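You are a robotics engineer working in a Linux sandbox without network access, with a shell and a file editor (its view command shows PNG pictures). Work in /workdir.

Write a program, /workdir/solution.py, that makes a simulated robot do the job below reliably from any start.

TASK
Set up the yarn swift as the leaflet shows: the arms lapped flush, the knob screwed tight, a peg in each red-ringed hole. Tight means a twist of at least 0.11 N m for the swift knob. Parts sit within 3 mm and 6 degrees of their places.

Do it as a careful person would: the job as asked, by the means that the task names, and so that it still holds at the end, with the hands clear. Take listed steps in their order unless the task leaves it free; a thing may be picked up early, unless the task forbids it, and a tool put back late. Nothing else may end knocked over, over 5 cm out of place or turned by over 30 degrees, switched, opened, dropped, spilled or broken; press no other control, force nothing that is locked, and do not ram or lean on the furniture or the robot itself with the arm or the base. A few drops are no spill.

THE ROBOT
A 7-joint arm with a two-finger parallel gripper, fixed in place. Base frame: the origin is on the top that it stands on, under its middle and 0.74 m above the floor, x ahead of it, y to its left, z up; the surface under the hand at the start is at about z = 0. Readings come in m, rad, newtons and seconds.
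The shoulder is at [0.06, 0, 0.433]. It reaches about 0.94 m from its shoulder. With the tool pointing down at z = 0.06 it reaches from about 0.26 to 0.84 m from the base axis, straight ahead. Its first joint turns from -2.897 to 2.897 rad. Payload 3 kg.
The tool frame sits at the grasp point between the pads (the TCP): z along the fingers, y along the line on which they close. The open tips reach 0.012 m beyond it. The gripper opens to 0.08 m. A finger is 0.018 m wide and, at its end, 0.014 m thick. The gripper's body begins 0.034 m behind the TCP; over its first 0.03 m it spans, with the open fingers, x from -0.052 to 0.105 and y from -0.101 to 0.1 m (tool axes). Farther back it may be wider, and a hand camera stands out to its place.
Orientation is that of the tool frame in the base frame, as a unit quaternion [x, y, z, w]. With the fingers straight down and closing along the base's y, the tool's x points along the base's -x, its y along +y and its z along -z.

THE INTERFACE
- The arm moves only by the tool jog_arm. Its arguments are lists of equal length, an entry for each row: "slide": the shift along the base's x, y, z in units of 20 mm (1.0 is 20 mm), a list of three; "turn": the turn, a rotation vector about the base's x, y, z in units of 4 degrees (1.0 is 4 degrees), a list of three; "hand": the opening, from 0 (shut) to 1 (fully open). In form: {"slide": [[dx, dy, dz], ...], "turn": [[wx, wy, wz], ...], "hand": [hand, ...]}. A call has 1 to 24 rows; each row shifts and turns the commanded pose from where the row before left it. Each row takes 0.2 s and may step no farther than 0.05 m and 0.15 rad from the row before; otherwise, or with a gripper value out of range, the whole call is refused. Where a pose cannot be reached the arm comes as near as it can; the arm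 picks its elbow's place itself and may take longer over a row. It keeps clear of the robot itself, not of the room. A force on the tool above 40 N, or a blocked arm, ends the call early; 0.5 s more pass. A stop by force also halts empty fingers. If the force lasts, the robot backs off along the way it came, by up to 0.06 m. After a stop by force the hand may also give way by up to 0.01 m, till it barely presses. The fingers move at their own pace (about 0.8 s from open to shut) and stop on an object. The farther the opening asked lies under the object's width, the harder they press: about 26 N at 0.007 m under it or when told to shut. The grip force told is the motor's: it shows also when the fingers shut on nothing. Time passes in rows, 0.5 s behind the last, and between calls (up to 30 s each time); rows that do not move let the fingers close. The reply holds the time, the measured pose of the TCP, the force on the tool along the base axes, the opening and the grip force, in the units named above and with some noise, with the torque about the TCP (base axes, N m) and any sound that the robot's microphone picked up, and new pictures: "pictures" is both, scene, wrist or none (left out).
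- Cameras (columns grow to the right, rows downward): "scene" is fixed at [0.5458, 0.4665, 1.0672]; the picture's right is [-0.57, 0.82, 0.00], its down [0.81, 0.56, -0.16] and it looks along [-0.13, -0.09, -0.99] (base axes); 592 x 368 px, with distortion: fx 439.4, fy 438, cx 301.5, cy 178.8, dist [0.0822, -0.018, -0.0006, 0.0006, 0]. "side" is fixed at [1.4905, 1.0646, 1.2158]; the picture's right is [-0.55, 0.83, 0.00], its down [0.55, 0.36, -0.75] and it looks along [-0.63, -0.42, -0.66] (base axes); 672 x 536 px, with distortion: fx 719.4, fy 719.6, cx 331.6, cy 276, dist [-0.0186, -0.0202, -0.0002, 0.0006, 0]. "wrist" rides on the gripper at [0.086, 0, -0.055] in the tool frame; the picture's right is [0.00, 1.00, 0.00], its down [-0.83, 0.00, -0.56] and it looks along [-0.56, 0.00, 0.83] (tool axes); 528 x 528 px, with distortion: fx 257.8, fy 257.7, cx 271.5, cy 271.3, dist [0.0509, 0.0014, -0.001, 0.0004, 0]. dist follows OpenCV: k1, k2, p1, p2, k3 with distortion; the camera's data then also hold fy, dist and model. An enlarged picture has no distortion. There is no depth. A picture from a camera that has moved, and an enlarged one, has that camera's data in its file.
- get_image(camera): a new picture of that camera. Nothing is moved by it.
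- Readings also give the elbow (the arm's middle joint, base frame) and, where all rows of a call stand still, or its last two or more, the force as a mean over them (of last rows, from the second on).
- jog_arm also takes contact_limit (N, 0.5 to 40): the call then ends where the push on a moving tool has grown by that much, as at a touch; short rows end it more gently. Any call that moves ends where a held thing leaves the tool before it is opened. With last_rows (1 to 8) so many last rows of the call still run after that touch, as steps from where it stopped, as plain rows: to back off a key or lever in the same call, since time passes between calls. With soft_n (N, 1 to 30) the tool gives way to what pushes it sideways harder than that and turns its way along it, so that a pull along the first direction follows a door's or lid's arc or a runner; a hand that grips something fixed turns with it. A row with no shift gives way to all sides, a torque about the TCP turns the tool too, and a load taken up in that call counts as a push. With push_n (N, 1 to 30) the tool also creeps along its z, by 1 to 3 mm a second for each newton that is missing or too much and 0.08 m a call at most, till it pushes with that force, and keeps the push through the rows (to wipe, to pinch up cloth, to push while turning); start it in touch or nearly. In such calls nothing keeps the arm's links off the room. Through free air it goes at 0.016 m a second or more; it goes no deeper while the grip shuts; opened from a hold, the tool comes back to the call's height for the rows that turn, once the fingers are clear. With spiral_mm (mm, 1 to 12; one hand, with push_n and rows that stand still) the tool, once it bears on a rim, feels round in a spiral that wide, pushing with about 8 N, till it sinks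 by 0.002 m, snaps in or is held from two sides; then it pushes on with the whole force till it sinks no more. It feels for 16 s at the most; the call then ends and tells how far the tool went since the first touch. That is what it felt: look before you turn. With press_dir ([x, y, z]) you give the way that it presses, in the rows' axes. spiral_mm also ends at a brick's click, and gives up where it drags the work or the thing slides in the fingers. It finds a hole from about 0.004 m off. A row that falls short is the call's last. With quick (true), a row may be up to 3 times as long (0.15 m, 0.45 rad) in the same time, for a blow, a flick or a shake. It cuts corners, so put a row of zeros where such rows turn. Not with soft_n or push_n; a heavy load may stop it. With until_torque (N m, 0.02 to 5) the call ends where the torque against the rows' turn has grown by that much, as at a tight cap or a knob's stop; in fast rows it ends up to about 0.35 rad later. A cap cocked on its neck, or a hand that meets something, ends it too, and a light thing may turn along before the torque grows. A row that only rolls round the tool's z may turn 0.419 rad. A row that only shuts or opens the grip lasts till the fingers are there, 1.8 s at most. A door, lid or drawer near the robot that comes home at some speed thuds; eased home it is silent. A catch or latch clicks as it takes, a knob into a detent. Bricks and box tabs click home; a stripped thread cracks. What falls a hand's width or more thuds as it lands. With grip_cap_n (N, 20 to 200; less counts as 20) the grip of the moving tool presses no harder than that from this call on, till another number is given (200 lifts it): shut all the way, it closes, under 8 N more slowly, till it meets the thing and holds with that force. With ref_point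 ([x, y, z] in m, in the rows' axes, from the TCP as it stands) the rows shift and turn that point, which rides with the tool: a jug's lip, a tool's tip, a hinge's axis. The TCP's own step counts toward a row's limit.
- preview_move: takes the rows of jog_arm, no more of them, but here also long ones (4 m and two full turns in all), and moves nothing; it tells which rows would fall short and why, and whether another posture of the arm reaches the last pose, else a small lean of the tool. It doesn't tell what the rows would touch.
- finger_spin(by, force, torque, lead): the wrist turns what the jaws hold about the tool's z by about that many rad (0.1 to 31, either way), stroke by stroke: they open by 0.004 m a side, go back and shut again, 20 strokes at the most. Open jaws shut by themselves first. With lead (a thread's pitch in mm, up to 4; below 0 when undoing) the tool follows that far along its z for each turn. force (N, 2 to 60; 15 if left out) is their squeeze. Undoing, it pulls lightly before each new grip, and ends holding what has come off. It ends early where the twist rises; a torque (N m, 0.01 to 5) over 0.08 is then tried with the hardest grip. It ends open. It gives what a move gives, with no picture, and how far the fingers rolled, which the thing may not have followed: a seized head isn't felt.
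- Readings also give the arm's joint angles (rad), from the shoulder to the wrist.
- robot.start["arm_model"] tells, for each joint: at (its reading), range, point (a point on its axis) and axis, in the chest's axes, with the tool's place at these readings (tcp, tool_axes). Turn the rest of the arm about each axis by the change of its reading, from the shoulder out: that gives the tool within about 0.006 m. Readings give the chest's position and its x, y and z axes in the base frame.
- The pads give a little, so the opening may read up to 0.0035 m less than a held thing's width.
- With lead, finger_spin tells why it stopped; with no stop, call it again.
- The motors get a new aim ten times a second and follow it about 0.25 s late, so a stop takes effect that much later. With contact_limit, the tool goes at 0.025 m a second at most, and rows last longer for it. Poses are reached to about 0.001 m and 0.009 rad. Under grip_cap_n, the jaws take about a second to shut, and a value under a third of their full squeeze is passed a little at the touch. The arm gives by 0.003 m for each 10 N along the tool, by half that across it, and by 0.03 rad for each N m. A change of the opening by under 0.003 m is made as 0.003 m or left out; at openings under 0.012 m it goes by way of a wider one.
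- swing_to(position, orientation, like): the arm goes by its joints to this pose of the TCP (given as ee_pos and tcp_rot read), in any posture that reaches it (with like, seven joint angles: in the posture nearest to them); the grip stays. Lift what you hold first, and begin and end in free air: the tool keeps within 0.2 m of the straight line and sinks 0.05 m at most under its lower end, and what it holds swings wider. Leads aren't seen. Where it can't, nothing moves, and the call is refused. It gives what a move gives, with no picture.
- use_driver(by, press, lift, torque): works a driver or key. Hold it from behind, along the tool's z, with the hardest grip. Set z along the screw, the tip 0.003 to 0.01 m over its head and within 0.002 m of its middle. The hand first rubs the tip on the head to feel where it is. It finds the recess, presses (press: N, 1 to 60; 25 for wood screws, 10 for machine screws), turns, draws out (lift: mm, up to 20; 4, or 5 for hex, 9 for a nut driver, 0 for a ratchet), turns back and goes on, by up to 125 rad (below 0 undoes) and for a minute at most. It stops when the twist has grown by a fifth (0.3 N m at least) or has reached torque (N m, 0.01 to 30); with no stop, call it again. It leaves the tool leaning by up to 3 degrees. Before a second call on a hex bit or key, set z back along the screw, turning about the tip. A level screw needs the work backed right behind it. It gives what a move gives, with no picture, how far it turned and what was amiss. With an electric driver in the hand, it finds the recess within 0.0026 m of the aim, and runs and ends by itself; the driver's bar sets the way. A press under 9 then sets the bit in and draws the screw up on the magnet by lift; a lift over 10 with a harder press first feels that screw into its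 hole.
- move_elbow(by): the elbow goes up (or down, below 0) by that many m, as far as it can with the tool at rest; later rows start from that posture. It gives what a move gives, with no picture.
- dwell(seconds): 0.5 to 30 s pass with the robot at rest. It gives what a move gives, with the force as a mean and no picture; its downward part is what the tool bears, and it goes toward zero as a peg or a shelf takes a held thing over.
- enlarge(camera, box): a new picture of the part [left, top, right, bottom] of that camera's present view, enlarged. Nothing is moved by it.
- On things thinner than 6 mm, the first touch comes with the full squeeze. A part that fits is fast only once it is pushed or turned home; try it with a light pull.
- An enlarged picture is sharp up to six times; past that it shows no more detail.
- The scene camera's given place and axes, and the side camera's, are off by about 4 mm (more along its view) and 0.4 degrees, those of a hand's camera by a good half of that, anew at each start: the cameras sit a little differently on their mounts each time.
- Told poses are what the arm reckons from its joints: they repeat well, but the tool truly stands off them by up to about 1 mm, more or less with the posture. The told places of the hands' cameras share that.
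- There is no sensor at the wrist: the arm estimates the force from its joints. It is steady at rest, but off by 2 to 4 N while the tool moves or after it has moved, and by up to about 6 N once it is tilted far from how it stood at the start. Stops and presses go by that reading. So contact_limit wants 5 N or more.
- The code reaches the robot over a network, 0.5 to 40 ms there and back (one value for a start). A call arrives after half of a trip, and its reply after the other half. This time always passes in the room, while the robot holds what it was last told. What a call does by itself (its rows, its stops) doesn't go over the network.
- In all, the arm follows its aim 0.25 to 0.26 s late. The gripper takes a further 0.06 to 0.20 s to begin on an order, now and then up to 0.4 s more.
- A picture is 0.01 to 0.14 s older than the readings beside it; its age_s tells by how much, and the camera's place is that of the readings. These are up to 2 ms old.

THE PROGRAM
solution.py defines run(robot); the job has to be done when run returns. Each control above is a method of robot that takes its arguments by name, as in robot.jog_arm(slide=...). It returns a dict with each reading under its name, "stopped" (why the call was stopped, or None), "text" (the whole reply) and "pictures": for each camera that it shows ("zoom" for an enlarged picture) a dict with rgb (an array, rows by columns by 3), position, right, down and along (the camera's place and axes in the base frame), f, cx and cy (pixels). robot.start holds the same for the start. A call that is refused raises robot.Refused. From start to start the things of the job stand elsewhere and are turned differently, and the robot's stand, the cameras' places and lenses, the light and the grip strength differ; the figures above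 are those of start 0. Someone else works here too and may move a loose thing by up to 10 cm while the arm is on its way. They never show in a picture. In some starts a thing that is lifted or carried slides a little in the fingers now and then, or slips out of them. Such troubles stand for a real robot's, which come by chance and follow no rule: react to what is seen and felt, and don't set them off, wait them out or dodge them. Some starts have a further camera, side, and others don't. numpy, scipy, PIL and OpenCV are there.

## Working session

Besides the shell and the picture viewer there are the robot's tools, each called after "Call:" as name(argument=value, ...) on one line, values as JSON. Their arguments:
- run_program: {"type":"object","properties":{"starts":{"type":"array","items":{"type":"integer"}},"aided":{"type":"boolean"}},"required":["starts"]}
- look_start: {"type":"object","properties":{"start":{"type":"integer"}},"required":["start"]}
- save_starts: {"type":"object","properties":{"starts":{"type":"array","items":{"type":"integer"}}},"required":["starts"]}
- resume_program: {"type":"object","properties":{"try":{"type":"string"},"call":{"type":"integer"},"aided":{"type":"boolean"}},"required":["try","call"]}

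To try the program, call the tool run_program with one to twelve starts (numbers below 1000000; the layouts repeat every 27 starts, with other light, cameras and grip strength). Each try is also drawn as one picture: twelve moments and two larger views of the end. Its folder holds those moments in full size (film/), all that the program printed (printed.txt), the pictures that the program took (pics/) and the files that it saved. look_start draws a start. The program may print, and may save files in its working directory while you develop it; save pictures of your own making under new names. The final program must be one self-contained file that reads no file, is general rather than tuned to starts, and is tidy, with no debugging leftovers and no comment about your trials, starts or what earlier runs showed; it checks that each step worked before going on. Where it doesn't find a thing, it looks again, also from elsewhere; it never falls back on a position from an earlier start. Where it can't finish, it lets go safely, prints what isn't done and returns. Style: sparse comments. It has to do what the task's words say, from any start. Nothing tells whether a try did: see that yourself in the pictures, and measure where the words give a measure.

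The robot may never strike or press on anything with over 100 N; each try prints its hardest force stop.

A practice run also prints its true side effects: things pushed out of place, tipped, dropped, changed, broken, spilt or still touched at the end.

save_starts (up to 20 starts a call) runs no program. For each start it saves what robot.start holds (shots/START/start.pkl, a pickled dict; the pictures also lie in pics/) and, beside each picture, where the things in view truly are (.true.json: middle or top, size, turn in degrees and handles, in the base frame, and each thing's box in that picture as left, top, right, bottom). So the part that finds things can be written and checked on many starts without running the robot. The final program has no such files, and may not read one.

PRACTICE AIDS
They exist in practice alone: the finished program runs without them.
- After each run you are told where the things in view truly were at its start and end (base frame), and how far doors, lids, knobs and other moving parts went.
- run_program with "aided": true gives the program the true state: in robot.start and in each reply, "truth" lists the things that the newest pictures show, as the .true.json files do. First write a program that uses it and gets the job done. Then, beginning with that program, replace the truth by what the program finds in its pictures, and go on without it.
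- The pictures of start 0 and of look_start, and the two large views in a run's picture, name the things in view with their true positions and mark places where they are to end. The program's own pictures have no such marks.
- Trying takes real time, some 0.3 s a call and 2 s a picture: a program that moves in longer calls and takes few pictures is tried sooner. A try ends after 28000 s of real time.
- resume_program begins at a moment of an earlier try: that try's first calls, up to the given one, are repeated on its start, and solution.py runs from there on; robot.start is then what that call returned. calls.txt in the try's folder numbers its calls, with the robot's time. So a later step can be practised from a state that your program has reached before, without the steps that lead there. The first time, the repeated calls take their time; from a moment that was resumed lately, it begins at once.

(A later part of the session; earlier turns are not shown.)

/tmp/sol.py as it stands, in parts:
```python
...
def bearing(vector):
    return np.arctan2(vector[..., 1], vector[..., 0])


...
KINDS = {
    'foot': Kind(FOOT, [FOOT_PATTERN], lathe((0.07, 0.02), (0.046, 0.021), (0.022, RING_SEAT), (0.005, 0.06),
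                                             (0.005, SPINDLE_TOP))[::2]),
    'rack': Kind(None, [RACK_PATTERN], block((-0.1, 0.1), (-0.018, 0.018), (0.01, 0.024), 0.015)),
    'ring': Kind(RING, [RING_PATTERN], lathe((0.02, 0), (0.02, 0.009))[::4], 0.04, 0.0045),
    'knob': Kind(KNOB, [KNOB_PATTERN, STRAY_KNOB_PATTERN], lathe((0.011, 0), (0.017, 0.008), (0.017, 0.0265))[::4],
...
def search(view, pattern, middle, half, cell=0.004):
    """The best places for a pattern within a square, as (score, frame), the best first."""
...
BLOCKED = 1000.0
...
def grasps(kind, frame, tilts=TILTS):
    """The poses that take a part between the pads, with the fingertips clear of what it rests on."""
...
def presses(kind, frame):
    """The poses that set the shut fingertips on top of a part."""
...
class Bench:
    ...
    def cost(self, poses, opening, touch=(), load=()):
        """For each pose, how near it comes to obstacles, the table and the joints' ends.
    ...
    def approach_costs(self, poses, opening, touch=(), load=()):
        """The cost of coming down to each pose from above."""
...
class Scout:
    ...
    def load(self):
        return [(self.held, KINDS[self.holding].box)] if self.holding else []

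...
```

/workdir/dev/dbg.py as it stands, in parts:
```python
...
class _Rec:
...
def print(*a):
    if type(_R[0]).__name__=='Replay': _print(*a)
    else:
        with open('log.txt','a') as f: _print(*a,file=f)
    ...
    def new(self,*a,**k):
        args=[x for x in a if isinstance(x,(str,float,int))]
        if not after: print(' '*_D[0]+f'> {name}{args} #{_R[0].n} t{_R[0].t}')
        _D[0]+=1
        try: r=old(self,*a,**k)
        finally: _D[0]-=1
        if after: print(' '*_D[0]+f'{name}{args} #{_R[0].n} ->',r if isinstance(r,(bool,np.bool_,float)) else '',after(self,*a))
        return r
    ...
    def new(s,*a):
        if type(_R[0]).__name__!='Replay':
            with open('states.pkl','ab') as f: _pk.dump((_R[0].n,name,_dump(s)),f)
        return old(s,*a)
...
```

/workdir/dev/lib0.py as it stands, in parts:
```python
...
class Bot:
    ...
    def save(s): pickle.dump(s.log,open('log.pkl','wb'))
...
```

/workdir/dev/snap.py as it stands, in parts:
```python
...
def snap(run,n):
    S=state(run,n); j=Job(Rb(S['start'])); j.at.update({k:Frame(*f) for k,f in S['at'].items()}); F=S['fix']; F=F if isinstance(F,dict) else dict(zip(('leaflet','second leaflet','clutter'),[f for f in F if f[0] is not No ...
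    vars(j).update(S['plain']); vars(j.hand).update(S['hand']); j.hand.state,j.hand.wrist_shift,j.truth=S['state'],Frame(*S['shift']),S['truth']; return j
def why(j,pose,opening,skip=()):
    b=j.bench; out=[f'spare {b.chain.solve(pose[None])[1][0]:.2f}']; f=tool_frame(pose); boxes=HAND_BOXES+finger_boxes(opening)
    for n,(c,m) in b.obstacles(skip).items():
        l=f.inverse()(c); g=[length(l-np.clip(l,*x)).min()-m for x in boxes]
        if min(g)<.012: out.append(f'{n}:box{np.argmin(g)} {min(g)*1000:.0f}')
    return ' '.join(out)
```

```bash
cd /workdir/dev; cat src/h_job.py
```

```text
# ---------------------------------------------------------------- handling

REGRASP, DRAG = 200.0, 600.0
SEATS = {'ring': RING_SEAT, 'lower arm': ARM_SEAT, 'upper arm': ARM_SEAT, 'knob': THREAD_START}
ENDS = (Frame(), upright((0, 0, 0), np.pi))
HOLES = tuple(product(ARMS, (-PEG_RADIUS, PEG_RADIUS)))


class Handler(Scout):
    """Gets each part into the fingers in a way that lets it be set on its seat."""

    def __init__(self, robot):
        super().__init__(robot)
        self.angle, self.hole = 0.0, HOLES[0]

    def on_spindle(self, height, yaw=0.0):
        return upright(self.at['foot'].p + UP * height, yaw)

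    def crossed(self, angle):
        """The bench as it will be with both arms on."""
        return self.bench.supposing({arm: self.on_spindle(ARM_SEAT, angle + k * np.pi / 2) for k, arm in enumerate(ARMS)})

    def seat(self, name, at):
        if name in PEGS:
            arm, x = self.hole
            return upright(at[arm]((x, 0, 0.018)) * FLAT + UP * (CROSS_TOP - TENON), bearing(at[arm].R[:, 0]))
        return self.on_spindle(SEATS[name], bearing(at[ARMS[0]].R[:, 1]) if name == ARMS[1] else self.angle)

    def seated(self, name, frame):
        return length(frame.p - self.seat(name, self.at).p) < (0.005 if name in PEGS else 0.003) and frame.R[2, 2] > np.cos(0.1)

    def find(self, name):
        """A part that was last over its seat may have fallen onto it."""
        if name in self.at and KINDS[name].width:
            seat = self.seat(name, self.at)
            if length((self.at[name].p - seat.p) * FLAT) < 0.03 and self.identify(name, [seat, Frame(UP * 0.009) @ seat]):
                return
        super().find(name)

    def plan(self, bench, name):
        """The cost and the number of the best grasp, counting the placing that follows from it."""
        kind, frame = KINDS[name], bench.at[name]
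        poses, sequels = grasps(kind, frame), {}
        costs = bench.grasp_costs(name) + 0.2 * abs(poses[:, 3] - self.hand.pose[3])
        for k in np.flatnonzero(costs < min(costs.min() + REGRASP, BLOCKED)):
            held = gripped(kind, poses[k], frame)
            tilt = round(upright_tilt(held), 1)
            if tilt not in sequels:
                sequels[tilt] = min(bench.placing_costs(name, held, self.seat(name, bench.at)).min(),
                                    REGRASP + 100 * abs(tilt) * (name not in ARMS))
            costs[k] += sequels[tilt]
        return costs.min(), np.argmin(costs)

    def pick(self, name):
        for _ in range(10):
            cost, choice = self.plan(self.bench, name)
            if cost >= REGRASP:
                self.inspect(name)
                self.spin_cross(lambda bench, _: min(self.plan(bench, name)[0], DRAG + bench.press_costs(name).min()))
                cost, choice = self.plan(self.bench, name)
            if cost >= BLOCKED:
                self.drag(name)
            elif self.grasp(name, choice):
                return
        raise Trouble(f'the {name} could not be grasped')

    def grasp(self, name, choice):
        """Come down over a part, measuring it twice on the way, and take it by the chosen grasp.

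        Returns False where the part turns out to lie otherwise than planned for.
        """
        kind, low = KINDS[name], 3 if name in PEGS else 2
        pose = grasps(kind, self.at[name])[choice]
        self.hand.asked = kind.opening
        self.travel(shaft(pose)[-1])
        for high in (True, False):
            seen = self.locate(name)
            aim = grasps(kind, self.at[name])[choice]
            if (not seen or length((aim - pose) * [1, 1, 1, 0.1, 0]) > 0.012
                    or self.bench.approach_costs(aim[None], kind.opening, [name])[0] >= BLOCKED):
                break
            pose = aim
            if high and self.hand.feel(shaft(pose)[low:][::-1], 12):
                break
        else:
            self.hand.move(shaft(pose)[low], within=0.001)
            if self.take(name, pose):
                return True
            seen = False
        self.hand.follow(shaft(pose)[-1:])
        if not seen:
            self.find(name)
        return False

    def take(self, name, pose):
        """From just above the pose: go down, shut the fingers and lift. Returns whether they hold the part."""
        if not self.hand.feel([pose], 10):
            self.held = gripped(KINDS[name], self.hand.pose, self.at[name])
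            self.shut_on(name)
        self.hand.rise()
        return self.holding is not None

    def shut_on(self, name):
        """Shut the fingers. Returns whether they hold the part; if not, they open again."""
        self.hand.grip(0.0)
        if abs(self.hand.opening - KINDS[name].width + 0.001) < 0.0025:
            self.hand.width, self.holding = self.hand.opening, name
            self.racked = [peg for peg in self.racked if peg != name]
            del self.at[name]
        else:
            self.hand.grip(KINDS[name].opening)
        return self.holding is not None

    def release(self, frame):
        name, self.holding = self.holding, None
        self.at[name] = frame
        if name in PEGS and self.held(KINDS[name].middle)[2] > 0.0085 and frame.R[2, 2] > 0.9:
            self.wipe_off(name, frame.R[:, 0])
        else:
            self.hand.grip(KINDS[name].opening)
        self.hand.rise()

    def wipe_off(self, peg, along):
        """A peg whose head has slid down to the pads can cling to one; let its hole pull it off."""
        self.hand.grip(0.05)
        pose = self.hand.pose
        sides = pose + np.outer([0.016, -0.016], np.r_[along, 0, 0])
        for side in sides[self.bench.cost(sides, 0.05, [peg]) < BLOCKED]:
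            self.hand.feel([side], 10)
        self.hand.follow([pose], step=0.008)

    def drag(self, name):
        """Draw a part to where it can be grasped, with the shut fingers pressed on it; an arm on edge topples."""
        kind, frame = KINDS[name], self.at[name]
        costs = self.bench.press_costs(name)
        choices = np.argsort(costs)[:30]
        poses, best = presses(kind, frame)[choices], (BLOCKED, None, None)
        for span, angle in product((0.035, 0.07, 0.11), AROUND[::3]):
            pull = span * heading(angle)
            if self.bench.clearances(name, [Frame(pull * share) @ frame for share in (0.3, 0.6, 1)]).min() > 0.002:
                after, shift = self.bench.supposing({name: Frame(pull) @ frame}), np.r_[pull, 0, 0]
                totals = (costs[choices] + self.bench.cost(poses + shift / 2, 0.0, [name])
                          + after.approach_costs(poses + shift, 0.0, [name])) / 3
                totals += min(after.grasp_costs(name, TILTS[::3]).min(), REGRASP) + 40 * span
                totals += 500 * cKDTree(self.spots()).query((frame(kind.centre) + pull) * FLAT)[0]
                totals += 20 * (name in ARMS) * heading(angle) @ frame.R[:, 2]
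                best = min(best, (totals.min(), poses[np.argmin(totals)], pull), key=lambda plan: plan[0])
        if best[0] >= BLOCKED / 3:
            raise Trouble(f'there is no room to get at the {name}')
        _, pose, pull = best
        self.hand.asked = 0.0
        self.travel(shaft(pose)[-1])
        if not self.hand.feel(shaft(pose)[1:][::-1], 12) and self.hand.feel([raised(pose, -0.012)], 5):
            pressed = raised(self.hand.pose, -0.0015)
            self.hand.follow([pressed], [pressed + np.r_[pull, 0, 0]], step=0.005, contact_limit=35)
            self.at[name] = Frame((self.hand.pose - pressed)[:3] * FLAT) @ frame
        self.hand.rise()
        self.hand.asked = kind.opening
        self.inspect(name)

    def spots(self):
        """Points of the table among which the parts were laid out."""
        points = grid(np.arange(-0.3, 0.9, 0.025), np.arange(-0.9, 0.9, 0.025), [0])
        return points[self.room.find_simplex(points[:, :2]) >= 0]

    def put_down(self):
        """Lay the held part on a free spot, as nearly upright as can be and ready for its next grasp."""
        name, kind = self.holding, KINDS[self.holding]
        wanted = wrap(upright_tilt(self.held) - kind.pitches)
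        tilts = np.clip(wanted, -0.5, 0.85)
        rest = np.argmin(np.maximum(abs(wanted - tilts), 0.5))
        overturned = name in ARMS and rest > 0
        bench = self.crossed(self.angle) if name == 'knob' and ARMS[1] not in self.built else self.bench
        spots = self.spots()
        places = list(product(spots[bench.gap(spots) > 0.04], AROUND[::1 if name in ARMS else 3]))
        np.random.default_rng(0).shuffle(places)

        def frames(tilt):
            return [kind.lay(spot, tool_axes([0, 0, 0, yaw, tilt]) @ self.held.R) for spot, yaw in places]

        lying = frames(wanted[rest])
        inside = [self.room.find_simplex(frame(kind.box * [0.9, 0, 1])[:, :2]).min() >= 0 for frame in lying]
        places = [place for place, good in zip(places, inside & (bench.clearances(name, lying) > 0.015)) if good][:800]
        if not places:
            raise Trouble(f'there is no room to put the {name} down')
        lying = frames(wanted[rest])
        poses = poses_of([(frame @ self.held.inverse()).p for frame in frames(tilts[rest])],
                         np.array([yaw for _, yaw in places]), tilts[rest])
        costs = bench.approach_costs(poses, kind.opening, load=self.load) + 5 * length(poses[:, :3] - self.hand.pose[:3])
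        if overturned:
            costs += np.minimum(*(self.somersault_costs(lying, end) for end in ENDS))
        best = (BLOCKED, None)
        for _ in range(10):
            k = np.argmin(costs)
            if costs[k] + 20 < best[0]:
                best = min(best, (costs[k] + (0 if overturned else self.plan(bench.supposing({name: lying[k]}), name)[0]), k),
                           key=lambda plan: plan[0])
            costs[length((poses - poses[k]) * [1, 1, 0, 0.05 * (name != 'knob'), 0]) < 0.06] = np.inf
        choice = best[1]
        if choice is None:
            raise Trouble(f'there is no room to put the {name} down')
        self.travel(shaft(poses[choice])[-1])
        self.hand.feel([*shaft(poses[choice])[::-1], raised(poses[choice], -0.01)], 6)
        self.release(lying[choice])
        if kind.pitches[rest] or tilts[rest] != wanted[rest]:
            self.find(name)
        if overturned:
            self.overturn(name)

    def somersault_costs(self, frames, end):
        ways = np.array([somersault(frame @ end) for frame in frames])
        swing = np.vstack([(frame @ end)(grid(np.linspace(-0.42, 0.2, 12), [0], [0])) * FLAT + UP * 0.18 for frame in frames])
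        return (self.bench.cost(ways.reshape(-1, 5), 0.05, ARMS).reshape(len(frames), -1).max(1)
                + crowding(self.bench.gap(swing) - 0.04).reshape(len(frames), -1).max(1))

    def overturn(self, name):
        """Turn an arm that lies with its notch the wrong way end over end."""
        self.inspect(name)
        frame = self.at[name]
        cost, end = min(((self.somersault_costs([frame], end)[0], end) for end in ENDS), key=lambda plan: plan[0])
        if frame.R[2, 2] > -0.9 or cost >= BLOCKED:
            return
        way = somersault(frame @ end)
        self.hand.asked = KINDS[name].opening
        self.travel(shaft(way[0])[-1])
        self.hand.move(shaft(way[0])[2], within=0.001)
        if self.take(name, way[0]):
            self.hand.follow(way[1:3], way[3:4], step=0.02)
            self.hand.feel(way[4:], 20)
            self.release(frame @ OVERTURNED)
            self.inspect(name)


# ---------------------------------------------------------------- the job

class Job(Handler):
    """The steps of the leaflet."""

    def plan_cross(self):
        """Choose the cross's turn that leaves most room for all later steps."""
        def placing(bench, name, seat):
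            kind, frame = KINDS[name], Frame(MIDDLE)
            return min(bench.placing_costs(name, gripped(kind, grasps(kind, frame, [0.0])[0], frame), seat).min(), 60)

        plans = []
        for angle in np.arange(12) * np.pi / 24:
            bench = self.crossed(angle)
            total = min(bench.grasp_costs('knob', TILTS[::3]).min(), 15)
            for arm in ARMS:
                total += 3 * placing(bench, arm, bench.at[arm]) + crowding(bench.clearances(arm, [bench.at[arm]], ['foot', 'ring', *ARMS])[0] / 3)
            total += sum(placing(bench, PEGS[0], bench.at[arm] @ Frame((x, 0, 0.003))) for arm, x in HOLES)
            for yaw in (angle, angle + np.pi / 2):
                half_built = self.bench.supposing({ARMS[0]: self.on_spindle(ARM_SEAT, yaw)})
                plans.append((total + min(half_built.grasp_costs(ARMS[1], TILTS[:5]).min(), 60), yaw))
        self.angle = min(plans)[1]

    def prepare_cross(self):
        """Tell the arms apart, choose the cross's turn, and move the knob away if that would shut it in."""
        if not self.holding:
            self.inspect(ARMS[0])
            self.plan_cross()
            if self.crossed(self.angle).grasp_costs('knob').min() < self.bench.grasp_costs('knob').min() + 15:
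                return True
            self.pick('knob')
        self.put_down()
        return True

    def measure_seat(self, name):
        if name in PEGS:
            arm, x = self.hole
            return self.measure_cross(arm, (x, 0, 0.018))
        return self.measure_foot() and (name != ARMS[1] or self.measure_cross(ARMS[0]))

    def insert(self):
        """Lower the held part onto its seat, aiming by the wrist camera.

        Returns False where the way that it is held leaves no room for that.
        """
        name, kind = self.holding, KINDS[self.holding]
        depth = TENON + 0.004 if name in PEGS else SPINDLE_TOP - SEATS[name]
        lift = 0.02 if name in ARMS else 0.0
        for _ in range(8):
            seat = self.seat(name, self.at)
            poses, costs = placings(kind, self.held, seat), self.bench.placing_costs(name, self.held, seat)
            if name in PEGS:
                costs += 3 * abs(np.sin(poses[:, 3] - bearing(seat.R[:, 0])))
            choice = np.argmin(costs + 0.2 * abs(poses[:, 3] - self.hand.pose[3]))
            if costs[choice] >= BLOCKED:
                return False
            self.travel(within_reach(raised(poses[choice], depth + 0.014 + lift)))
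            self.measure_held()
            if lift or abs(upright_tilt(self.held) - poses[choice, 4]) > 0.1:
                lift = 0.0
                continue
            if not self.measure_seat(name):
                self.find_swift()
                if name == ARMS[0]:
                    self.plan_cross()
                continue
            pose = placings(kind, self.held, self.seat(name, self.at))[choice]
            if length((pose - poses[choice]) * [1, 1, 1, 0.1, 0.1]) > 0.012:
                continue
            self.hand.move(raised(pose, depth + 0.004), step=0.01, within=0.0004)
            for force in (6, 8):
                self.hand.feel([raised(pose, -0.004)], force)
                if self.hand.pose[2] - pose[2] < 0.0035:
                    return True
            self.hand.follow([raised(pose, depth + 0.014)], step=0.01)
        return False

    def bring(self, name):
        """Fetch a part and lower it onto its seat. Returns whether it is there, still held."""
        if not self.holding:
            self.pick(name)
        if self.insert():
            return True
        self.put_down()
        return False

    def leave(self):
        """Let go of the held part and see where it then lies, unless it clings to the fingers."""
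        name, peg = self.holding, self.holding in PEGS
        seat = self.seat(name, self.at)
        self.release(seat)
        views = [self.hand.zoom(seat.p + UP * (0.05 if peg else 0.01), 0.06)] + [self.hand.look() for _ in range(name in ARMS)]
        for view in views:
            self.hide_others(view, [name], seat.p[2] + (0.025 if peg else 0.004))
        frame, quality, _ = fit(views, SEATED_PEG if peg else KINDS[name].shape, seat, [0.0007, 0.0007, 0.005, 0.03, 0.03, 0.03], 0.006)
        if (quality < 0.5 or not self.seated(name, frame)) and not self.shut_on(name):
            self.find_swift()
            self.find(name)

    def mount(self, *names):
        """Seat the one of these parts that is easiest to take. Returns whether one is seen on its seat."""
        def seated():
            return [name for name in names if name in self.at and self.seated(name, self.at[name])]

        if not seated() and self.bring(self.holding or min(names, key=lambda name: self.bench.grasp_costs(name, TILTS[::3]).min())):
            self.leave()
        self.built += seated()
        return bool(seated())

    def screw_on(self):
        """Bring the knob and screw it down the whole thread, from a square grasp on the spindle's axis."""
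        if not self.bring('knob'):
            return False
        kind, pose, seat = KINDS['knob'], self.hand.pose, self.seat('knob', self.at)
        square = np.r_[grasps(kind, seat, [0.0])[0, :3], pose[3], 0]
        self.hand.width, self.holding, self.at['knob'] = 0.0, None, seat
        if length((pose - square) * [1, 1, 0.5, 0, 0.06]) > 0.002:
            self.hand.grip(kind.opening)
            self.hand.move(square, step=0.008, within=0.0005)
        travel, thread = 0.0, THREAD_START - KNOB_SEAT
        for _ in range(5):
            reply = self.hand.robot.finger_spin(by=25, force=15, torque=KNOB_TORQUE, lead=THREAD_PITCH * 1000)
            self.hand.note(reply, touch=True)
            travel += THREAD_PITCH * reply['fingers rolled'] / (2 * np.pi)
            tight = 'torque asked for' in (reply['stopped'] or '')
            if tight or not travel:
                break
        self.hand.grip(kind.opening)
        self.hand.rise()
        if not tight:
            self.find('knob')
            return False
        if travel < 0.85 * thread:
            raise Trouble('the knob jams before it is down')
        self.at['knob'] = self.on_spindle(KNOB_SEAT)
        self.built.append('knob')
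        return True

    def persist(self, step, *names):
        """Repeat a step until it has worked; after a mishap, first see where things are now."""
        for _ in range(10):
            try:
                if step(*names):
                    return
            except Mishap as mishap:
                print(f'Trying again: {mishap}')
                self.hand.rise()
                if self.holding and not self.hand.width:
                    name, self.holding = self.holding, None
                    self.hand.grip(KINDS[name].opening)
                    self.at[name] = upright((tool_frame(self.hand.pose) @ self.held)(KINDS[name].centre) * FLAT)
                    self.find(name)
                self.find_swift()
        raise Trouble('a step failed again and again')

    def work(self):
        self.take_bearings()
        self.persist(self.mount, 'ring')
        self.persist(self.prepare_cross)
        for arm in ARMS:
            self.persist(self.mount, arm)
        self.persist(self.screw_on)
        for self.hole in HOLES:
            self.persist(self.mount, *(peg for peg in PEGS if peg not in self.built))

    def stand_down(self):
        """Let go of anything still held, and take the hand away."""
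        with suppress(Trouble, self.hand.robot.Refused):
            if self.holding and self.hand.width:
                self.put_down()
        with suppress(Trouble, self.hand.robot.Refused):
            if self.holding and self.hand.width:
                self.hand.feel([raised(self.hand.pose, -self.hand.pose[2])], 6)
        with suppress(Trouble, self.hand.robot.Refused):
            self.holding = None
            self.hand.grip(max(self.hand.asked, min(self.hand.opening + 0.019, 0.08)))
            self.hand.rise()
            self.hover(self.hand.pose[:3], 0.35)


def run(robot):
    job = Job(robot)
    try:
        job.work()
    except (Trouble, robot.Refused) as trouble:
        missing = [name for name in (*SEATS, *PEGS) if name not in job.built]
        print(f'Not done: {trouble}. Not fitted: {", ".join(missing)}.')
    job.stand_down()
```

```bash
cd /workdir/dev; cat snap.py; cat dbg.py; cat sub.py; cat build.py; ls ../runs | tail -30; ls ../runs/040_start116; tail -n 30 ../runs/040_start116/log.txt | cut -c1-220
```

```text
"""snap(run, n): Job of the current code, with the state that the run's own code had after call n (at next call)"""
import rp,pickle,os,io,contextlib,numpy as np,build
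G=build.load(); globals().update(G)
np.set_printoptions(precision=3,suppress=True,linewidth=190)
def state(run,n):
    p=f'/tmp/snap_{run}_{n}.pkl'; q=f'/workdir/runs/{run}/states.pkl'
    if os.path.exists(q):
        f=open(q,'rb')
        while f.peek(1):
            m,_,S=pickle.load(f)
            if m==n: return dict(S,start=rp.dec(rp.readlog(run)[0][2]))
    if not os.path.exists(p):
        O=rp.load(run); R=rp.Replay(run,O,n); jobs=[]; init=O['Job'].__init__
        def new(s,r): init(s,r); jobs.append(s)
        O['Job'].__init__=new; O['print']=lambda *a:0
        with contextlib.redirect_stdout(io.StringIO()):
            try: O['run'](R)
            except rp.End: pass
        j=jobs[0]; fr=lambda f:f and (f.p,f.R)
        pickle.dump(dict(start=R.start,at={k:fr(f) for k,f in j.at.items()},fix=j.bench.fixtures,held=fr(j.held),plain={k:getattr(j,k) for k in ('holding','built','angle','racked','room','arms_told_apart','hole')},
          hand={k:getattr(j.hand,k) for k in ('scene_shift','tone','asked','width')},state={k:v for k,v in j.hand.state.items() if k!='pictures'},shift=fr(j.hand.wrist_shift),truth=R.truth),open(p,'wb'))
    return pickle.load(open(p,'rb'))
class Rb:
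    def __init__(s,start): s.start=start
def snap(run,n):
    S=state(run,n); j=Job(Rb(S['start'])); j.at.update({k:Frame(*f) for k,f in S['at'].items()}); F=S['fix']; F=F if isinstance(F,dict) else dict(zip(('leaflet','second leaflet','clutter'),[f for f in F if f[0] is not None and not np.allclose(f[0][0],STAND[0]) and not np.allclose(f[0][0],BASE[0])])); j.bench.fixtures.update(F); j.held=S['held'] and Frame(*S['held'])
    vars(j).update(S['plain']); vars(j.hand).update(S['hand']); j.hand.state,j.hand.wrist_shift,j.truth=S['state'],Frame(*S['shift']),S['truth']; return j
def why(j,pose,opening,skip=()):
    b=j.bench; out=[f'spare {b.chain.solve(pose[None])[1][0]:.2f}']; f=tool_frame(pose); boxes=HAND_BOXES+finger_boxes(opening)
    for n,(c,m) in b.obstacles(skip).items():
        l=f.inverse()(c); g=[length(l-np.clip(l,*x)).min()-m for x in boxes]
        if min(g)<.012: out.append(f'{n}:box{np.argmin(g)} {min(g)*1000:.0f}')
    return ' '.join(out)


# ---- dev harness
import pickle as _pk, os as _os, time as _time, traceback as _tb, functools as _ft
np.set_printoptions(precision=4, suppress=True, linewidth=200)
class _Rec:
    def __init__(s, robot):
        s.r=robot; s.start=robot.start; s.Refused=robot.Refused; s.n=0; s.f=open('log.pkl','wb'); s.put('start',{},robot.start); s.truth={}; s.t=0
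    def put(s,name,kw,r):
        r=dict(r); r['pictures']={k:dict(v,rgb=cv2.imencode('.png',v['rgb'])[1]) for k,v in (r.get('pictures') or {}).items()}
        _pk.dump((name,kw,r),s.f); s.f.flush()
    def __getattr__(s,name):
        def call(**kw):
            r=getattr(s.r,name)(**kw); s.n+=1; s.put(name,kw,r); _note(s,name,kw,r); return r
        return call
def _note(s,name,kw,r):
    s.t=r.get('t',s.t)
    for t in r.get('truth') or []:
        o=s.truth.get(t['name'])
        if o and t['centre'][2]<.045 and t['name'] in('thrust ring','swift knob','swift foot') and length(np.subtract(o[0]['centre'],t['centre']))>.003 and o[0]['centre'][2]<.045: print(f'   #{s.n} MOVED',t['name'],o[0]['centre'],t['centre'])
    for n in set(t['name'] for t in r.get('truth') or []): s.truth[n]=[t for t in r['truth'] if t['name']==n]
    odd=[l for l in r['text'].split('\n') if 'reach' in l]
    if r.get('stopped') or odd or name=='finger_spin': print(f'   #{s.n} t{s.t} {name}',r.get('ee_pos'),'F',r.get('wrist_force'),'op',r.get('opening'),str(r.get('stopped'))[:90],[o[:120] for o in odd],r.get('fingers rolled',''),r.get('joint angles') if odd else '')
_R=[None]; _D=[0]
_print=print
def print(*a):
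    if type(_R[0]).__name__=='Replay': _print(*a)
    else:
        with open('log.txt','a') as f: _print(*a,file=f)
def _fr(f): return f'{np.round(f.p*1000,1)} y{np.degrees(bearing(f.R[:,0])):.1f} t{np.round(np.degrees(f.R[:2,2]),1)}'
def _trace(cls,name,after=None):
    old=getattr(cls,name)
    @_ft.wraps(old)
    def new(self,*a,**k):
        args=[x for x in a if isinstance(x,(str,float,int))]
        if not after: print(' '*_D[0]+f'> {name}{args} #{_R[0].n} t{_R[0].t}')
        _D[0]+=1
        try: r=old(self,*a,**k)
        finally: _D[0]-=1
        if after: print(' '*_D[0]+f'{name}{args} #{_R[0].n} ->',r if isinstance(r,(bool,np.bool_,float)) else '',after(self,*a))
        return r
    setattr(cls,name,new)
_fit=fit; _Q=[]; _F=[0]
def fit(views,shape,guess,*a,**k):
    r=_fit(views,shape,guess,*a,**k); _Q.append(round(float(r[1]),2))
    _F[0]=r[0]
    if 'HOOK' in globals(): HOOK(views,shape,guess,r)
    return r
def _q():
    q=list(_Q); _Q.clear(); return f'q{q}'
def _near(f,key):
    T=[t for n,l in _R[0].truth.items() if key.split()[-1] in n or key.split()[0] in n for t in l if 'lantern' not in n]
    if not T: return ''
    t=min(T,key=lambda t:length((np.array(t['centre'])-f.p)[:2])); return f" truth {t['centre']} y{t['yaw']} t{t['tilt']}"
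def _at(s,n): return (_fr(s.at[n])+_near(s.at[n],n) if n in s.at else 'none')+' '+_q()
for _n in ('survey','calibrate','pick','drag','put_down','insert','find','find_swift','screw_on','release','spin_cross','wipe_off','overturn','inspect','prepare_cross','mount','stand_down'): _trace(Job,_n)
_trace(Job,'survey',lambda s:''.join(f'\n    {n} {_fr(f)}' for n,f in s.at.items())+f'\n    fixtures {[(len(c),np.round(c.mean(0),2)) for c,m in list(s.bench.fixtures.values())[2:]]} '+_q())
_trace(Job,'calibrate',lambda s:f'{s.hand.wrist_shift.p*1000} {Rotation.from_matrix(s.hand.wrist_shift.R).as_rotvec()} '+_at(s,'foot'))
_trace(Job,'plan_cross',lambda s:f'{np.degrees(s.angle):.0f}')
_trace(Job,'locate',lambda s,n:_at(s,n)+f' pose {s.hand.pose} q3 {s.hand.state["joint angles"][2]}')
_trace(Job,'measure_held',lambda s:f'{np.round(s.held.p*1000,1)} up {np.round(np.degrees(s.held.R[:2,2]),1)} '+_q()+f' pose {s.hand.pose} q3 {s.hand.state["joint angles"][2]}')
_trace(Job,'measure_foot',lambda s:_at(s,'foot'))
_trace(Job,'measure_cross',lambda s,n,*a:_at(s,n))
_trace(Job,'leave',lambda s,*n:_q()+' fit '+_fr(_F[0]))
_trace(Job,'identify',lambda s,n,g:(_fr(s.at[n])+f' up {s.at[n].R[:,2]}'+_near(s.at[n],n) if n in s.at else 'none')+f' q{max(_Q)}'+_q()[:0])
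_trace(Job,'take_bearings',lambda s:f'scene {s.hand.scene_shift*1000} rack '+_at(s,'rack'))
_plan=Job.plan
def _pl(s,b,n):
    t=_time.process_time(); r=_plan(s,b,n)
    if b is s.bench: print(' '*_D[0]+f'plan {n} {r[0]:.1f} {grasps(KINDS[n],b.at[n])[r[1]]} cpu {_time.process_time()-t:.1f}')
    return r
Job.plan=_pl
_work=Job.work
def _wk(s):
    try: _work(s)
    except Exception as e:
        print(_tb.format_exc()[-600:]); _print(repr(e)[:200])
        for c in ('wrist','scene'): _R[0].get_image(camera=c)
        raise
Job.work=_wk
_run=run
def run(robot):
    _R[0]=robot if type(robot).__name__=='Replay' else _Rec(robot); t0=_time.process_time()
    try: _run(_R[0])
    except Exception as e:
        print(_tb.format_exc()[-700:]); _print(repr(e))
        for c in ('wrist','scene'): _R[0].get_image(camera=c)
        print([(t['name'],t['centre'],t['tilt']) for l in _R[0].truth.values() for t in l if 'lantern' not in t['name']])
    print('calls',_R[0].n,'t',_R[0].t,'cpu',round(_time.process_time()-t0))
def _dump(j):
    fr=lambda f:f and (f.p,f.R)
    return dict(start={k:v for k,v in _R[0].start.items() if k!='pictures'},at={k:fr(f) for k,f in j.at.items()},fix=j.bench.fixtures,held=fr(j.held),plain={k:getattr(j,k) for k in ('holding','built','angle','racked','room','arms_told_apart','hole')},
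          hand={k:getattr(j.hand,k) for k in ('scene_shift','tone','asked','width')},state={k:v for k,v in j.hand.state.items() if k!='pictures'},shift=fr(j.hand.wrist_shift),truth=_R[0].truth)
def _keep(name):
    old=getattr(Job,name)
    def new(s,*a):
        if type(_R[0]).__name__!='Replay':
            with open('states.pkl','ab') as f: _pk.dump((_R[0].n,name,_dump(s)),f)
        return old(s,*a)
    setattr(Job,name,new)
for _n in ('persist','pick','insert','put_down','drag','find','overturn'): _keep(_n)
def sub(p,a,b,n=1):
    p='/workdir/dev/src/'+p; s=open(p).read(); assert s.count(a)==n,(p,a,s.count(a)); open(p,'w').write(s.replace(a,b))
def between(p,a,b,new):
    p='/workdir/dev/src/'+p; s=open(p).read(); assert s.count(a)==1,(p,a,s.count(a)); i=s.index(a); j=s.index(b,i+len(a)) if b else len(s); open(p,'w').write(s[:i]+new+s[j:])
import glob,sys
src=''.join(open(f).read() for f in sorted(glob.glob('/workdir/dev/src/*.py'))).rstrip('\n')+'\n'
def load():
    g={}; open('/tmp/sol.py','w').write(src); exec(compile(src,'/tmp/sol.py','exec'),g); return g
if __name__=='__main__':
    extra=''.join(open('/workdir/dev/'+a).read() for a in sys.argv[1:])
    open('/workdir/solution.py','w').write(src+extra); print(src.count('\n'),'lines')
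038_start0
038_start1
038_start10
038_start14
038_start21
038_start8
039_start100
039_start101
039_start102
039_start103
039_start104
039_start105
039_start106
039_start107
039_start108
039_start109
039_start110
039_start111
040_start112
040_start113
040_start114
040_start115
040_start116
040_start117
040_start118
040_start119
040_start120
040_start121
040_start122
040_start123
calls.txt
film
film.png
log.pkl
log.txt
pics
printed.txt
solution.py
states.pkl
  plan knob 1004.1 [ 0.2471  0.162   0.0203 -1.3963  0.    ] cpu 0.2
  > inspect['knob'] #213 t280.6
   locate['knob'] #217 -> True [247.2 162.    0. ] y0.6 t[0. 0.] truth [0.247, 0.162, 0.014] y-48.0 t0 q[0.98, 0.98] pose [ 0.3071  0.2139  0.1696 -1.0428 -0.0037] q3 -0.012
  > spin_cross[] #217 t292.6
   plan knob 1004.1 [ 0.2472  0.162   0.0203 -1.3963  0.    ] cpu 0.2
  plan knob 1004.1 [ 0.2472  0.162   0.0203 -1.3963  0.    ] cpu 0.2
  > drag['knob'] #217 t292.6
n bring
    self.pick(name)
    ~~~~~~~~~^^^^^^
  File "solution.py", line 1823, in new
    return old(s,*a)
  File "solution.py", line 1762, in new
    try: r=old(self,*a,**k)
           ~~~^^^^^^^^^^^^^
  File "solution.py", line 1365, in pick
    self.drag(name)
    ~~~~~~~~~^^^^^^
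  File "solution.py", line 1823, in new
    return old(s,*a)
  File "solution.py", line 1762, in new
    try: r=old(self,*a,**k)
           ~~~^^^^^^^^^^^^^
  File "solution.py", line 1452, in drag
    raise Trouble(f'there is no room to get at the {name}')
<run_path>.Trouble: there is no room to get at the knob

Not done: there is no room to get at the knob. Not fitted: knob, peg 1, peg 2, peg 3, peg 4.
> stand_down[] #219 t292.6
calls 223 t 317.2 cpu 64
```

```bash
cd /workdir/dev; cat > q.py <<'E'
from snap import *
j=snap('040_start116',217); b=j.bench
for n,f in j.at.items(): print(n,f.p,round(np.degrees(bearing(f.R[:,0]))))
for n,(c,m) in b.fixtures.items(): print(n,len(c),c.min(0),c.max(0),m)
K=KINDS['knob']; P=grasps(K,j.at['knob']); c=b.cost(P,K.opening,['knob']); a=b.approach_costs(P,K.opening,['knob'])
print((c<BLOCKED).sum(),(a<BLOCKED).sum())
for k in np.argsort(c)[:12]: print(P[k],round(c[k]),round(a[k]),why(j,P[k],K.opening,['knob']))
P=presses(K,j.at['knob']); c=b.cost(P,0,['knob']); a=b.approach_costs(P,0,['knob'])
print((c<BLOCKED).sum(),(a<BLOCKED).sum())
for k in np.argsort(c)[:12]: print(P[k],round(c[k]),round(a[k]),why(j,P[k],0,['knob']))
E
python3 q.py; ls ../runs/040_start116/pics | tail -5; ls ../runs/040_start116/film
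```

```text
foot [ 0.413 -0.325  0.   ] -2
rack [ 0.3  -0.04  0.  ] 90
peg 1 [ 0.3   -0.107  0.009] 90
peg 2 [ 0.3   -0.062  0.009] 90
peg 3 [ 0.3   -0.017  0.009] 90
peg 4 [0.3   0.028 0.009] 90
ring [ 0.413 -0.325  0.04 ] 0
lower arm [ 0.413 -0.325  0.048] 173
upper arm [ 0.413 -0.325  0.049] -97
knob [0.247 0.162 0.   ] 1
stand 382 [-0.19 -0.13  0.07] [0.15 0.21 0.7 ] 0.005
base 64 [-0.03 -0.09  0.13] [0.15 0.09 0.22] 0.0
leaflet 316 [-0.132 -0.671  0.   ] [ 0.095 -0.236  0.265] 0.012
clutter 396 [0.25 0.2  0.02] [0.49  0.49  0.095] 0.008
1 0
[ 0.248  0.159  0.019 -1.222  0.6  ] 15 1031 spare 0.36 stand:box0 1 clutter:box5 7
[ 0.248  0.161  0.02   2.094 -0.2  ] 1003 1005 spare 0.02 stand:box1 -4 clutter:box0 -8 peg 4:box3 5
[ 0.248  0.161  0.02  -1.047  0.2  ] 1003 1005 spare 0.02 stand:box1 -4 clutter:box0 -8
[ 0.247  0.163  0.02  -1.396 -0.1  ] 1003 1005 spare 0.01 stand:box0 -5 clutter:box0 -8
[ 0.249  0.161  0.02   2.618 -0.3  ] 1004 1007 spare 0.01 clutter:box0 -8
[0.247 0.162 0.02  4.363 0.   ] 1004 1004 spare -0.00 stand:box0 -5 clutter:box3 -8
[0.247 0.162 0.02  4.538 0.   ] 1004 1004 spare -0.18 stand:box0 -5 clutter:box3 -8
[ 0.247  0.162  0.02  -1.571  0.   ] 1004 1004 spare -0.21 stand:box0 -5 clutter:box3 -8
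[ 0.247  0.162  0.02  -1.396  0.   ] 1004 1004 spare -0.03 stand:box0 -5 clutter:box1 -8
[ 0.247  0.162  0.02   4.363 -0.1  ] 1004 1005 spare -0.04 stand:box0 -5 clutter:box3 -8
[ 0.247  0.161  0.02   1.92  -0.1  ] 1004 1005 spare -0.01 stand:box1 -5 clutter:box0 -8
[ 0.247  0.161  0.02  -1.222  0.1  ] 1004 1005 spare -0.01 stand:box1 -5 clutter:box0 -8
0 0
[0.255 0.159 0.039 2.793 0.1  ] 1003 1004 spare 0.02 clutter:box0 -8
[ 0.255  0.159  0.039 -0.349 -0.1  ] 1003 1004 spare 0.02 stand:box3 -5 clutter:box0 -8
[ 0.246  0.17   0.039  1.745 -0.1  ] 1003 1004 spare 0.01 stand:box1 -5 clutter:box2 -8
[0.247 0.162 0.038 4.538 0.   ] 1004 1004 spare -0.18 stand:box1 -5 clutter:box3 -8
[ 0.247  0.162  0.038 -1.396  0.   ] 1004 1004 spare -0.03 stand:box1 -5 clutter:box3 -8
[ 0.246  0.154  0.039  4.538 -0.1  ] 1004 1005 spare -0.24 stand:box0 -5 clutter:box3 -8
[ 0.246  0.17   0.039 -1.396  0.1  ] 1004 1005 spare -0.08 stand:box1 -5 clutter:box3 -8
[ 0.249  0.17   0.039  1.396 -0.1  ] 1004 1005 spare -0.03 stand:box1 -5 clutter:box2 -8
[0.249 0.17  0.039 4.538 0.1  ] 1004 1005 spare -0.15 stand:box1 -5 clutter:box3 -8
[ 0.251  0.169  0.039  1.047 -0.1  ] 1004 1005 spare -0.06 stand:box1 -4 clutter:box2 -8
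[0.251 0.169 0.039 4.189 0.1  ] 1004 1005 spare -0.06 stand:box1 -4 clutter:box3 -8
[ 0.253  0.167  0.039  0.698 -0.1  ] 1004 1005 spare -0.07 stand:box3 -1 clutter:box2 -8
251_zoom.png
252_wrist.json
252_wrist.png
254_scene.json
254_scene.png
00_0s.png
01_13s.png
02_29s.png
03_52s.png
04_76s.png
05_100s.png
06_118s.png
07_161s.png
08_188s.png
09_232s.png
10_272s.png
11_317s.png
```

```bash
cd /workdir/runs/040_start116; python3 -c "
from PIL import Image
a=Image.open('pics/254_scene.png').convert('RGB'); b=Image.open('pics/252_wrist.png').convert('RGB'); c=Image.open('film/11_317s.png').convert('RGB')
a=a.resize((a.width*2,a.height*2)); print(a.size,b.size,c.size)
W=Image.new('RGB',(a.width+b.width,max(a.height,b.height)))
W.paste(a,(0,0)); W.paste(b,(a.width,0)); W.save('/workdir/view/r.png')"
```

```text
(1184, 736) (528, 528) (640, 400)
```

View /workdir/view/r.png

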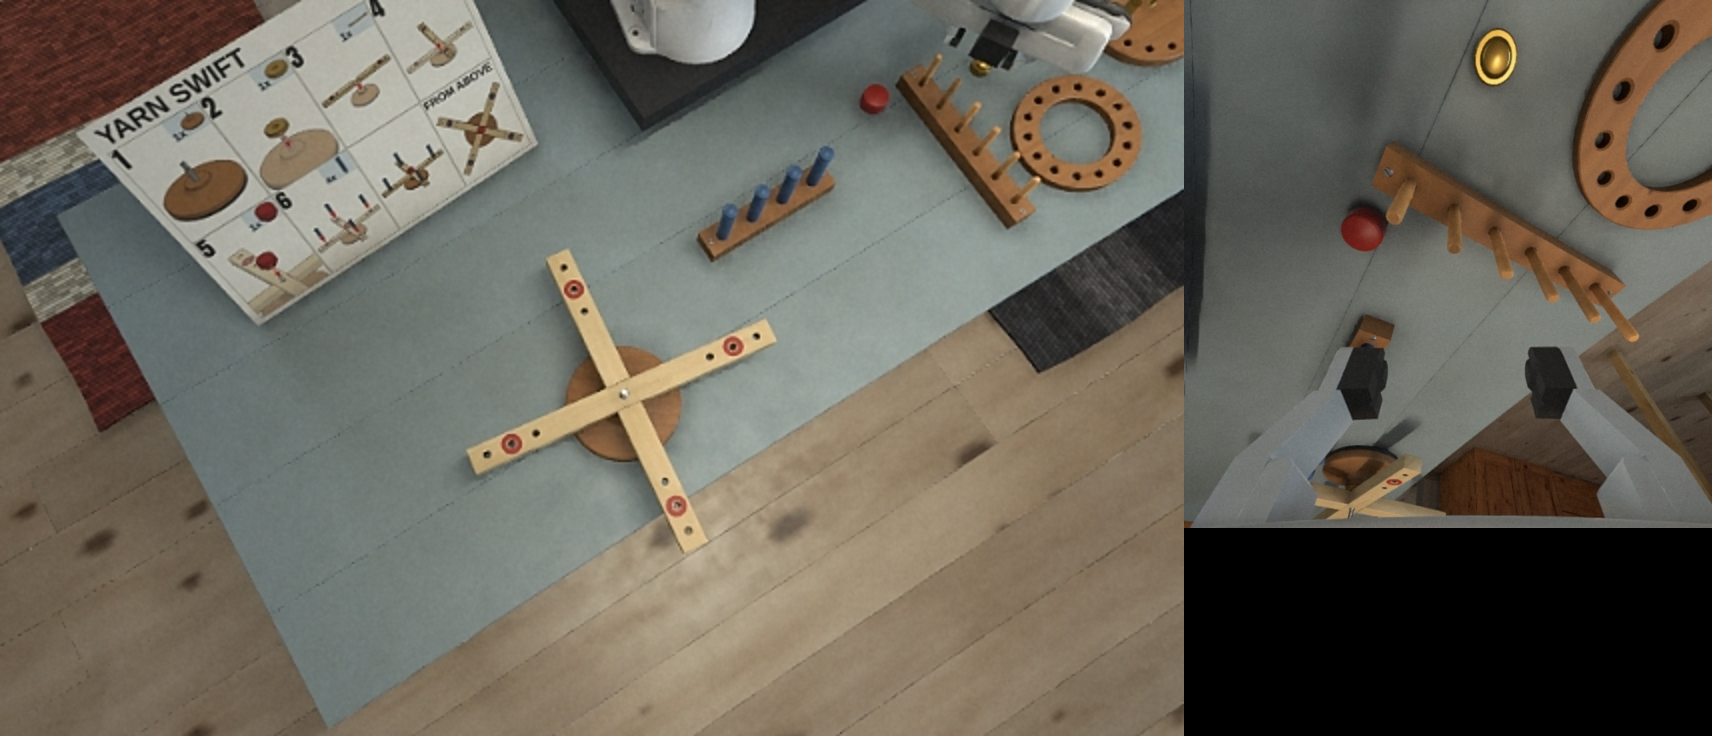

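```bash
cd /workdir/dev; cat > q.py <<'E'
import glob,re,numpy as np
seen=set()
for f in sorted(glob.glob('/workdir/runs/*/log.txt')):
    for l in open(f):
        m=re.search(r'#(\d+) MOVED (.*?) (\[.*?\]) (\[.*?\])',l)
        if m:
            a,b=np.array(eval(m[3])),np.array(eval(m[4])); k=(f.split('_start')[1],m[2],tuple(b))
            if k in seen: continue
            seen.add(k); d=b-a
            if np.hypot(*d[:2])>0.02 and abs(d[2])<.001: print(f.split('/')[3],m[1],m[2],a[:2],b[:2],round(np.hypot(*d[:2]),3))
E
python3 q.py | head -70; ls /workdir/runs | sed 's/_.*//' | uniq -c | tr '\n' ' '
```

```text
015_start1 7 swift foot [0.563 0.069] [0.5   0.145] 0.099
015_start4 8 swift foot [0.359 0.358] [0.319 0.316] 0.058
015_start4 65 swift knob [0.407 0.501] [0.459 0.509] 0.053
015_start4 66 swift knob [0.459 0.509] [0.48  0.511] 0.021
015_start6 20 thrust ring [0.735 0.036] [ 0.759 -0.009] 0.051
017_start3 19 swift foot [0.484 0.024] [ 0.404 -0.021] 0.092
017_start4 210 swift knob [0.406 0.501] [0.328 0.458] 0.089
018_start13 10 swift foot [ 0.439 -0.394] [ 0.495 -0.394] 0.056
018_start14 167 swift knob [0.411 0.654] [0.469 0.685] 0.066
018_start8 50 thrust ring [ 0.222 -0.241] [ 0.14  -0.215] 0.086
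022_start1 179 swift knob [0.717 0.17 ] [0.779 0.162] 0.063
022_start18 52 thrust ring [0.39  0.195] [0.447 0.136] 0.082
028_start16 18 swift foot [ 0.538 -0.082] [ 0.594 -0.097] 0.058
028_start21 18 swift foot [ 0.469 -0.064] [ 0.548 -0.056] 0.079
034_start13 10 swift foot [ 0.439 -0.394] [ 0.384 -0.439] 0.071
034_start38 212 swift knob [0.816 0.115] [0.811 0.172] 0.057
035_start0 53 thrust ring [0.298 0.211] [0.352 0.171] 0.067
035_start20 174 swift knob [0.473 0.69 ] [0.475 0.777] 0.087
036_start18 232 swift knob [0.258 0.391] [0.301 0.423] 0.054
036_start18 441 swift knob [0.286 0.396] [0.224 0.428] 0.07
036_start6 262 swift knob [ 0.504 -0.079] [ 0.586 -0.106] 0.086
037_start24 11 swift foot [ 0.279 -0.339] [ 0.321 -0.274] 0.077
037_start25 17 swift foot [ 0.414 -0.136] [ 0.439 -0.085] 0.057
037_start26 198 swift knob [0.47  0.534] [0.51  0.578] 0.059
038_start8 20 swift foot [ 0.414 -0.325] [ 0.423 -0.375] 0.051
039_start102 16 swift foot [ 0.469 -0.064] [ 0.41  -0.046] 0.062
039_start105 12 swift foot [ 0.279 -0.339] [ 0.229 -0.364] 0.056
039_start109 18 swift foot [0.563 0.069] [0.494 0.126] 0.089
040_start112 18 swift foot [0.359 0.358] [0.413 0.394] 0.065
040_start116 189 swift knob [0.252 0.082] [0.247 0.162] 0.08
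      1 003       1 004       1 005       1 006       1 007       1 008       1 009       1 010       1 011       2 012       1 013       1 014       6 015       1 016       6 017      10 018       1 019       1 020       2 021      12 022      12 023       1 024       1 025       1 026       1 027      12 028       1 030       1 031       1 032       1 033      12 034      12 035      12 036      12 037       6 038      12 039      12 040 
```

```bash
cd /workdir/dev; cp -r src src_v3; cat > q.py <<'E'
from snap import *
import glob,sys
def states(run):
    f=open(f'/workdir/runs/{run}/states.pkl','rb'); out=[]
    while f.peek(1): out.append(pickle.load(f))
    return out
runs={}
for d in sorted(glob.glob('/workdir/runs/0*/states.pkl')):
    r=d.split('/')[3]; L=int(r.split('start')[1])%27
    if 'MOVED' in open(f'/workdir/runs/{r}/log.txt').read() and L in runs: continue
    S=[(n,name,s) for n,name,s in states(r) if name=='persist' and 'upper arm' in s['plain']['built'] and 'knob' in s['at'] and 'knob' not in s['plain']['built']]
    S0=[(n,name,s) for n,name,s in states(r) if name=='persist']
    if S: runs[L]=(r,S[0][0],S0[0][0])
print(runs); pickle.dump(runs,open('/tmp/layouts.pkl','wb'))
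E
python3 q.py
```

```text
{1: ('034_start1', 215, 46), 10: ('040_start118', 196, 79), 13: ('040_start121', 208, 45), 17: ('036_start17', 169, 46), 21: ('035_start21', 175, 49), 3: ('039_start111', 173, 50), 11: ('040_start119', 173, 52), 4: ('035_start4', 194, 43), 5: ('040_start113', 200, 46), 8: ('035_start8', 213, 50), 9: ('040_start117', 171, 52), 0: ('039_start108', 170, 46), 16: ('037_start16', 247, 48), 2: ('039_start110', 195, 46), 20: ('039_start101', 218, 96), 23: ('039_start104', 172, 46), 12: ('040_start120', 160, 44), 14: ('040_start122', 203, 45), 18: ('036_start18', 225, 44), 19: ('039_start100', 238, 48), 6: ('040_start114', 198, 48), 15: ('040_start123', 196, 49), 22: ('039_start103', 171, 46), 24: ('037_start24', 280, 74), 25: ('039_start106', 195, 49), 26: ('039_start107', 167, 45), 7: ('040_start115', 186, 47)}
```

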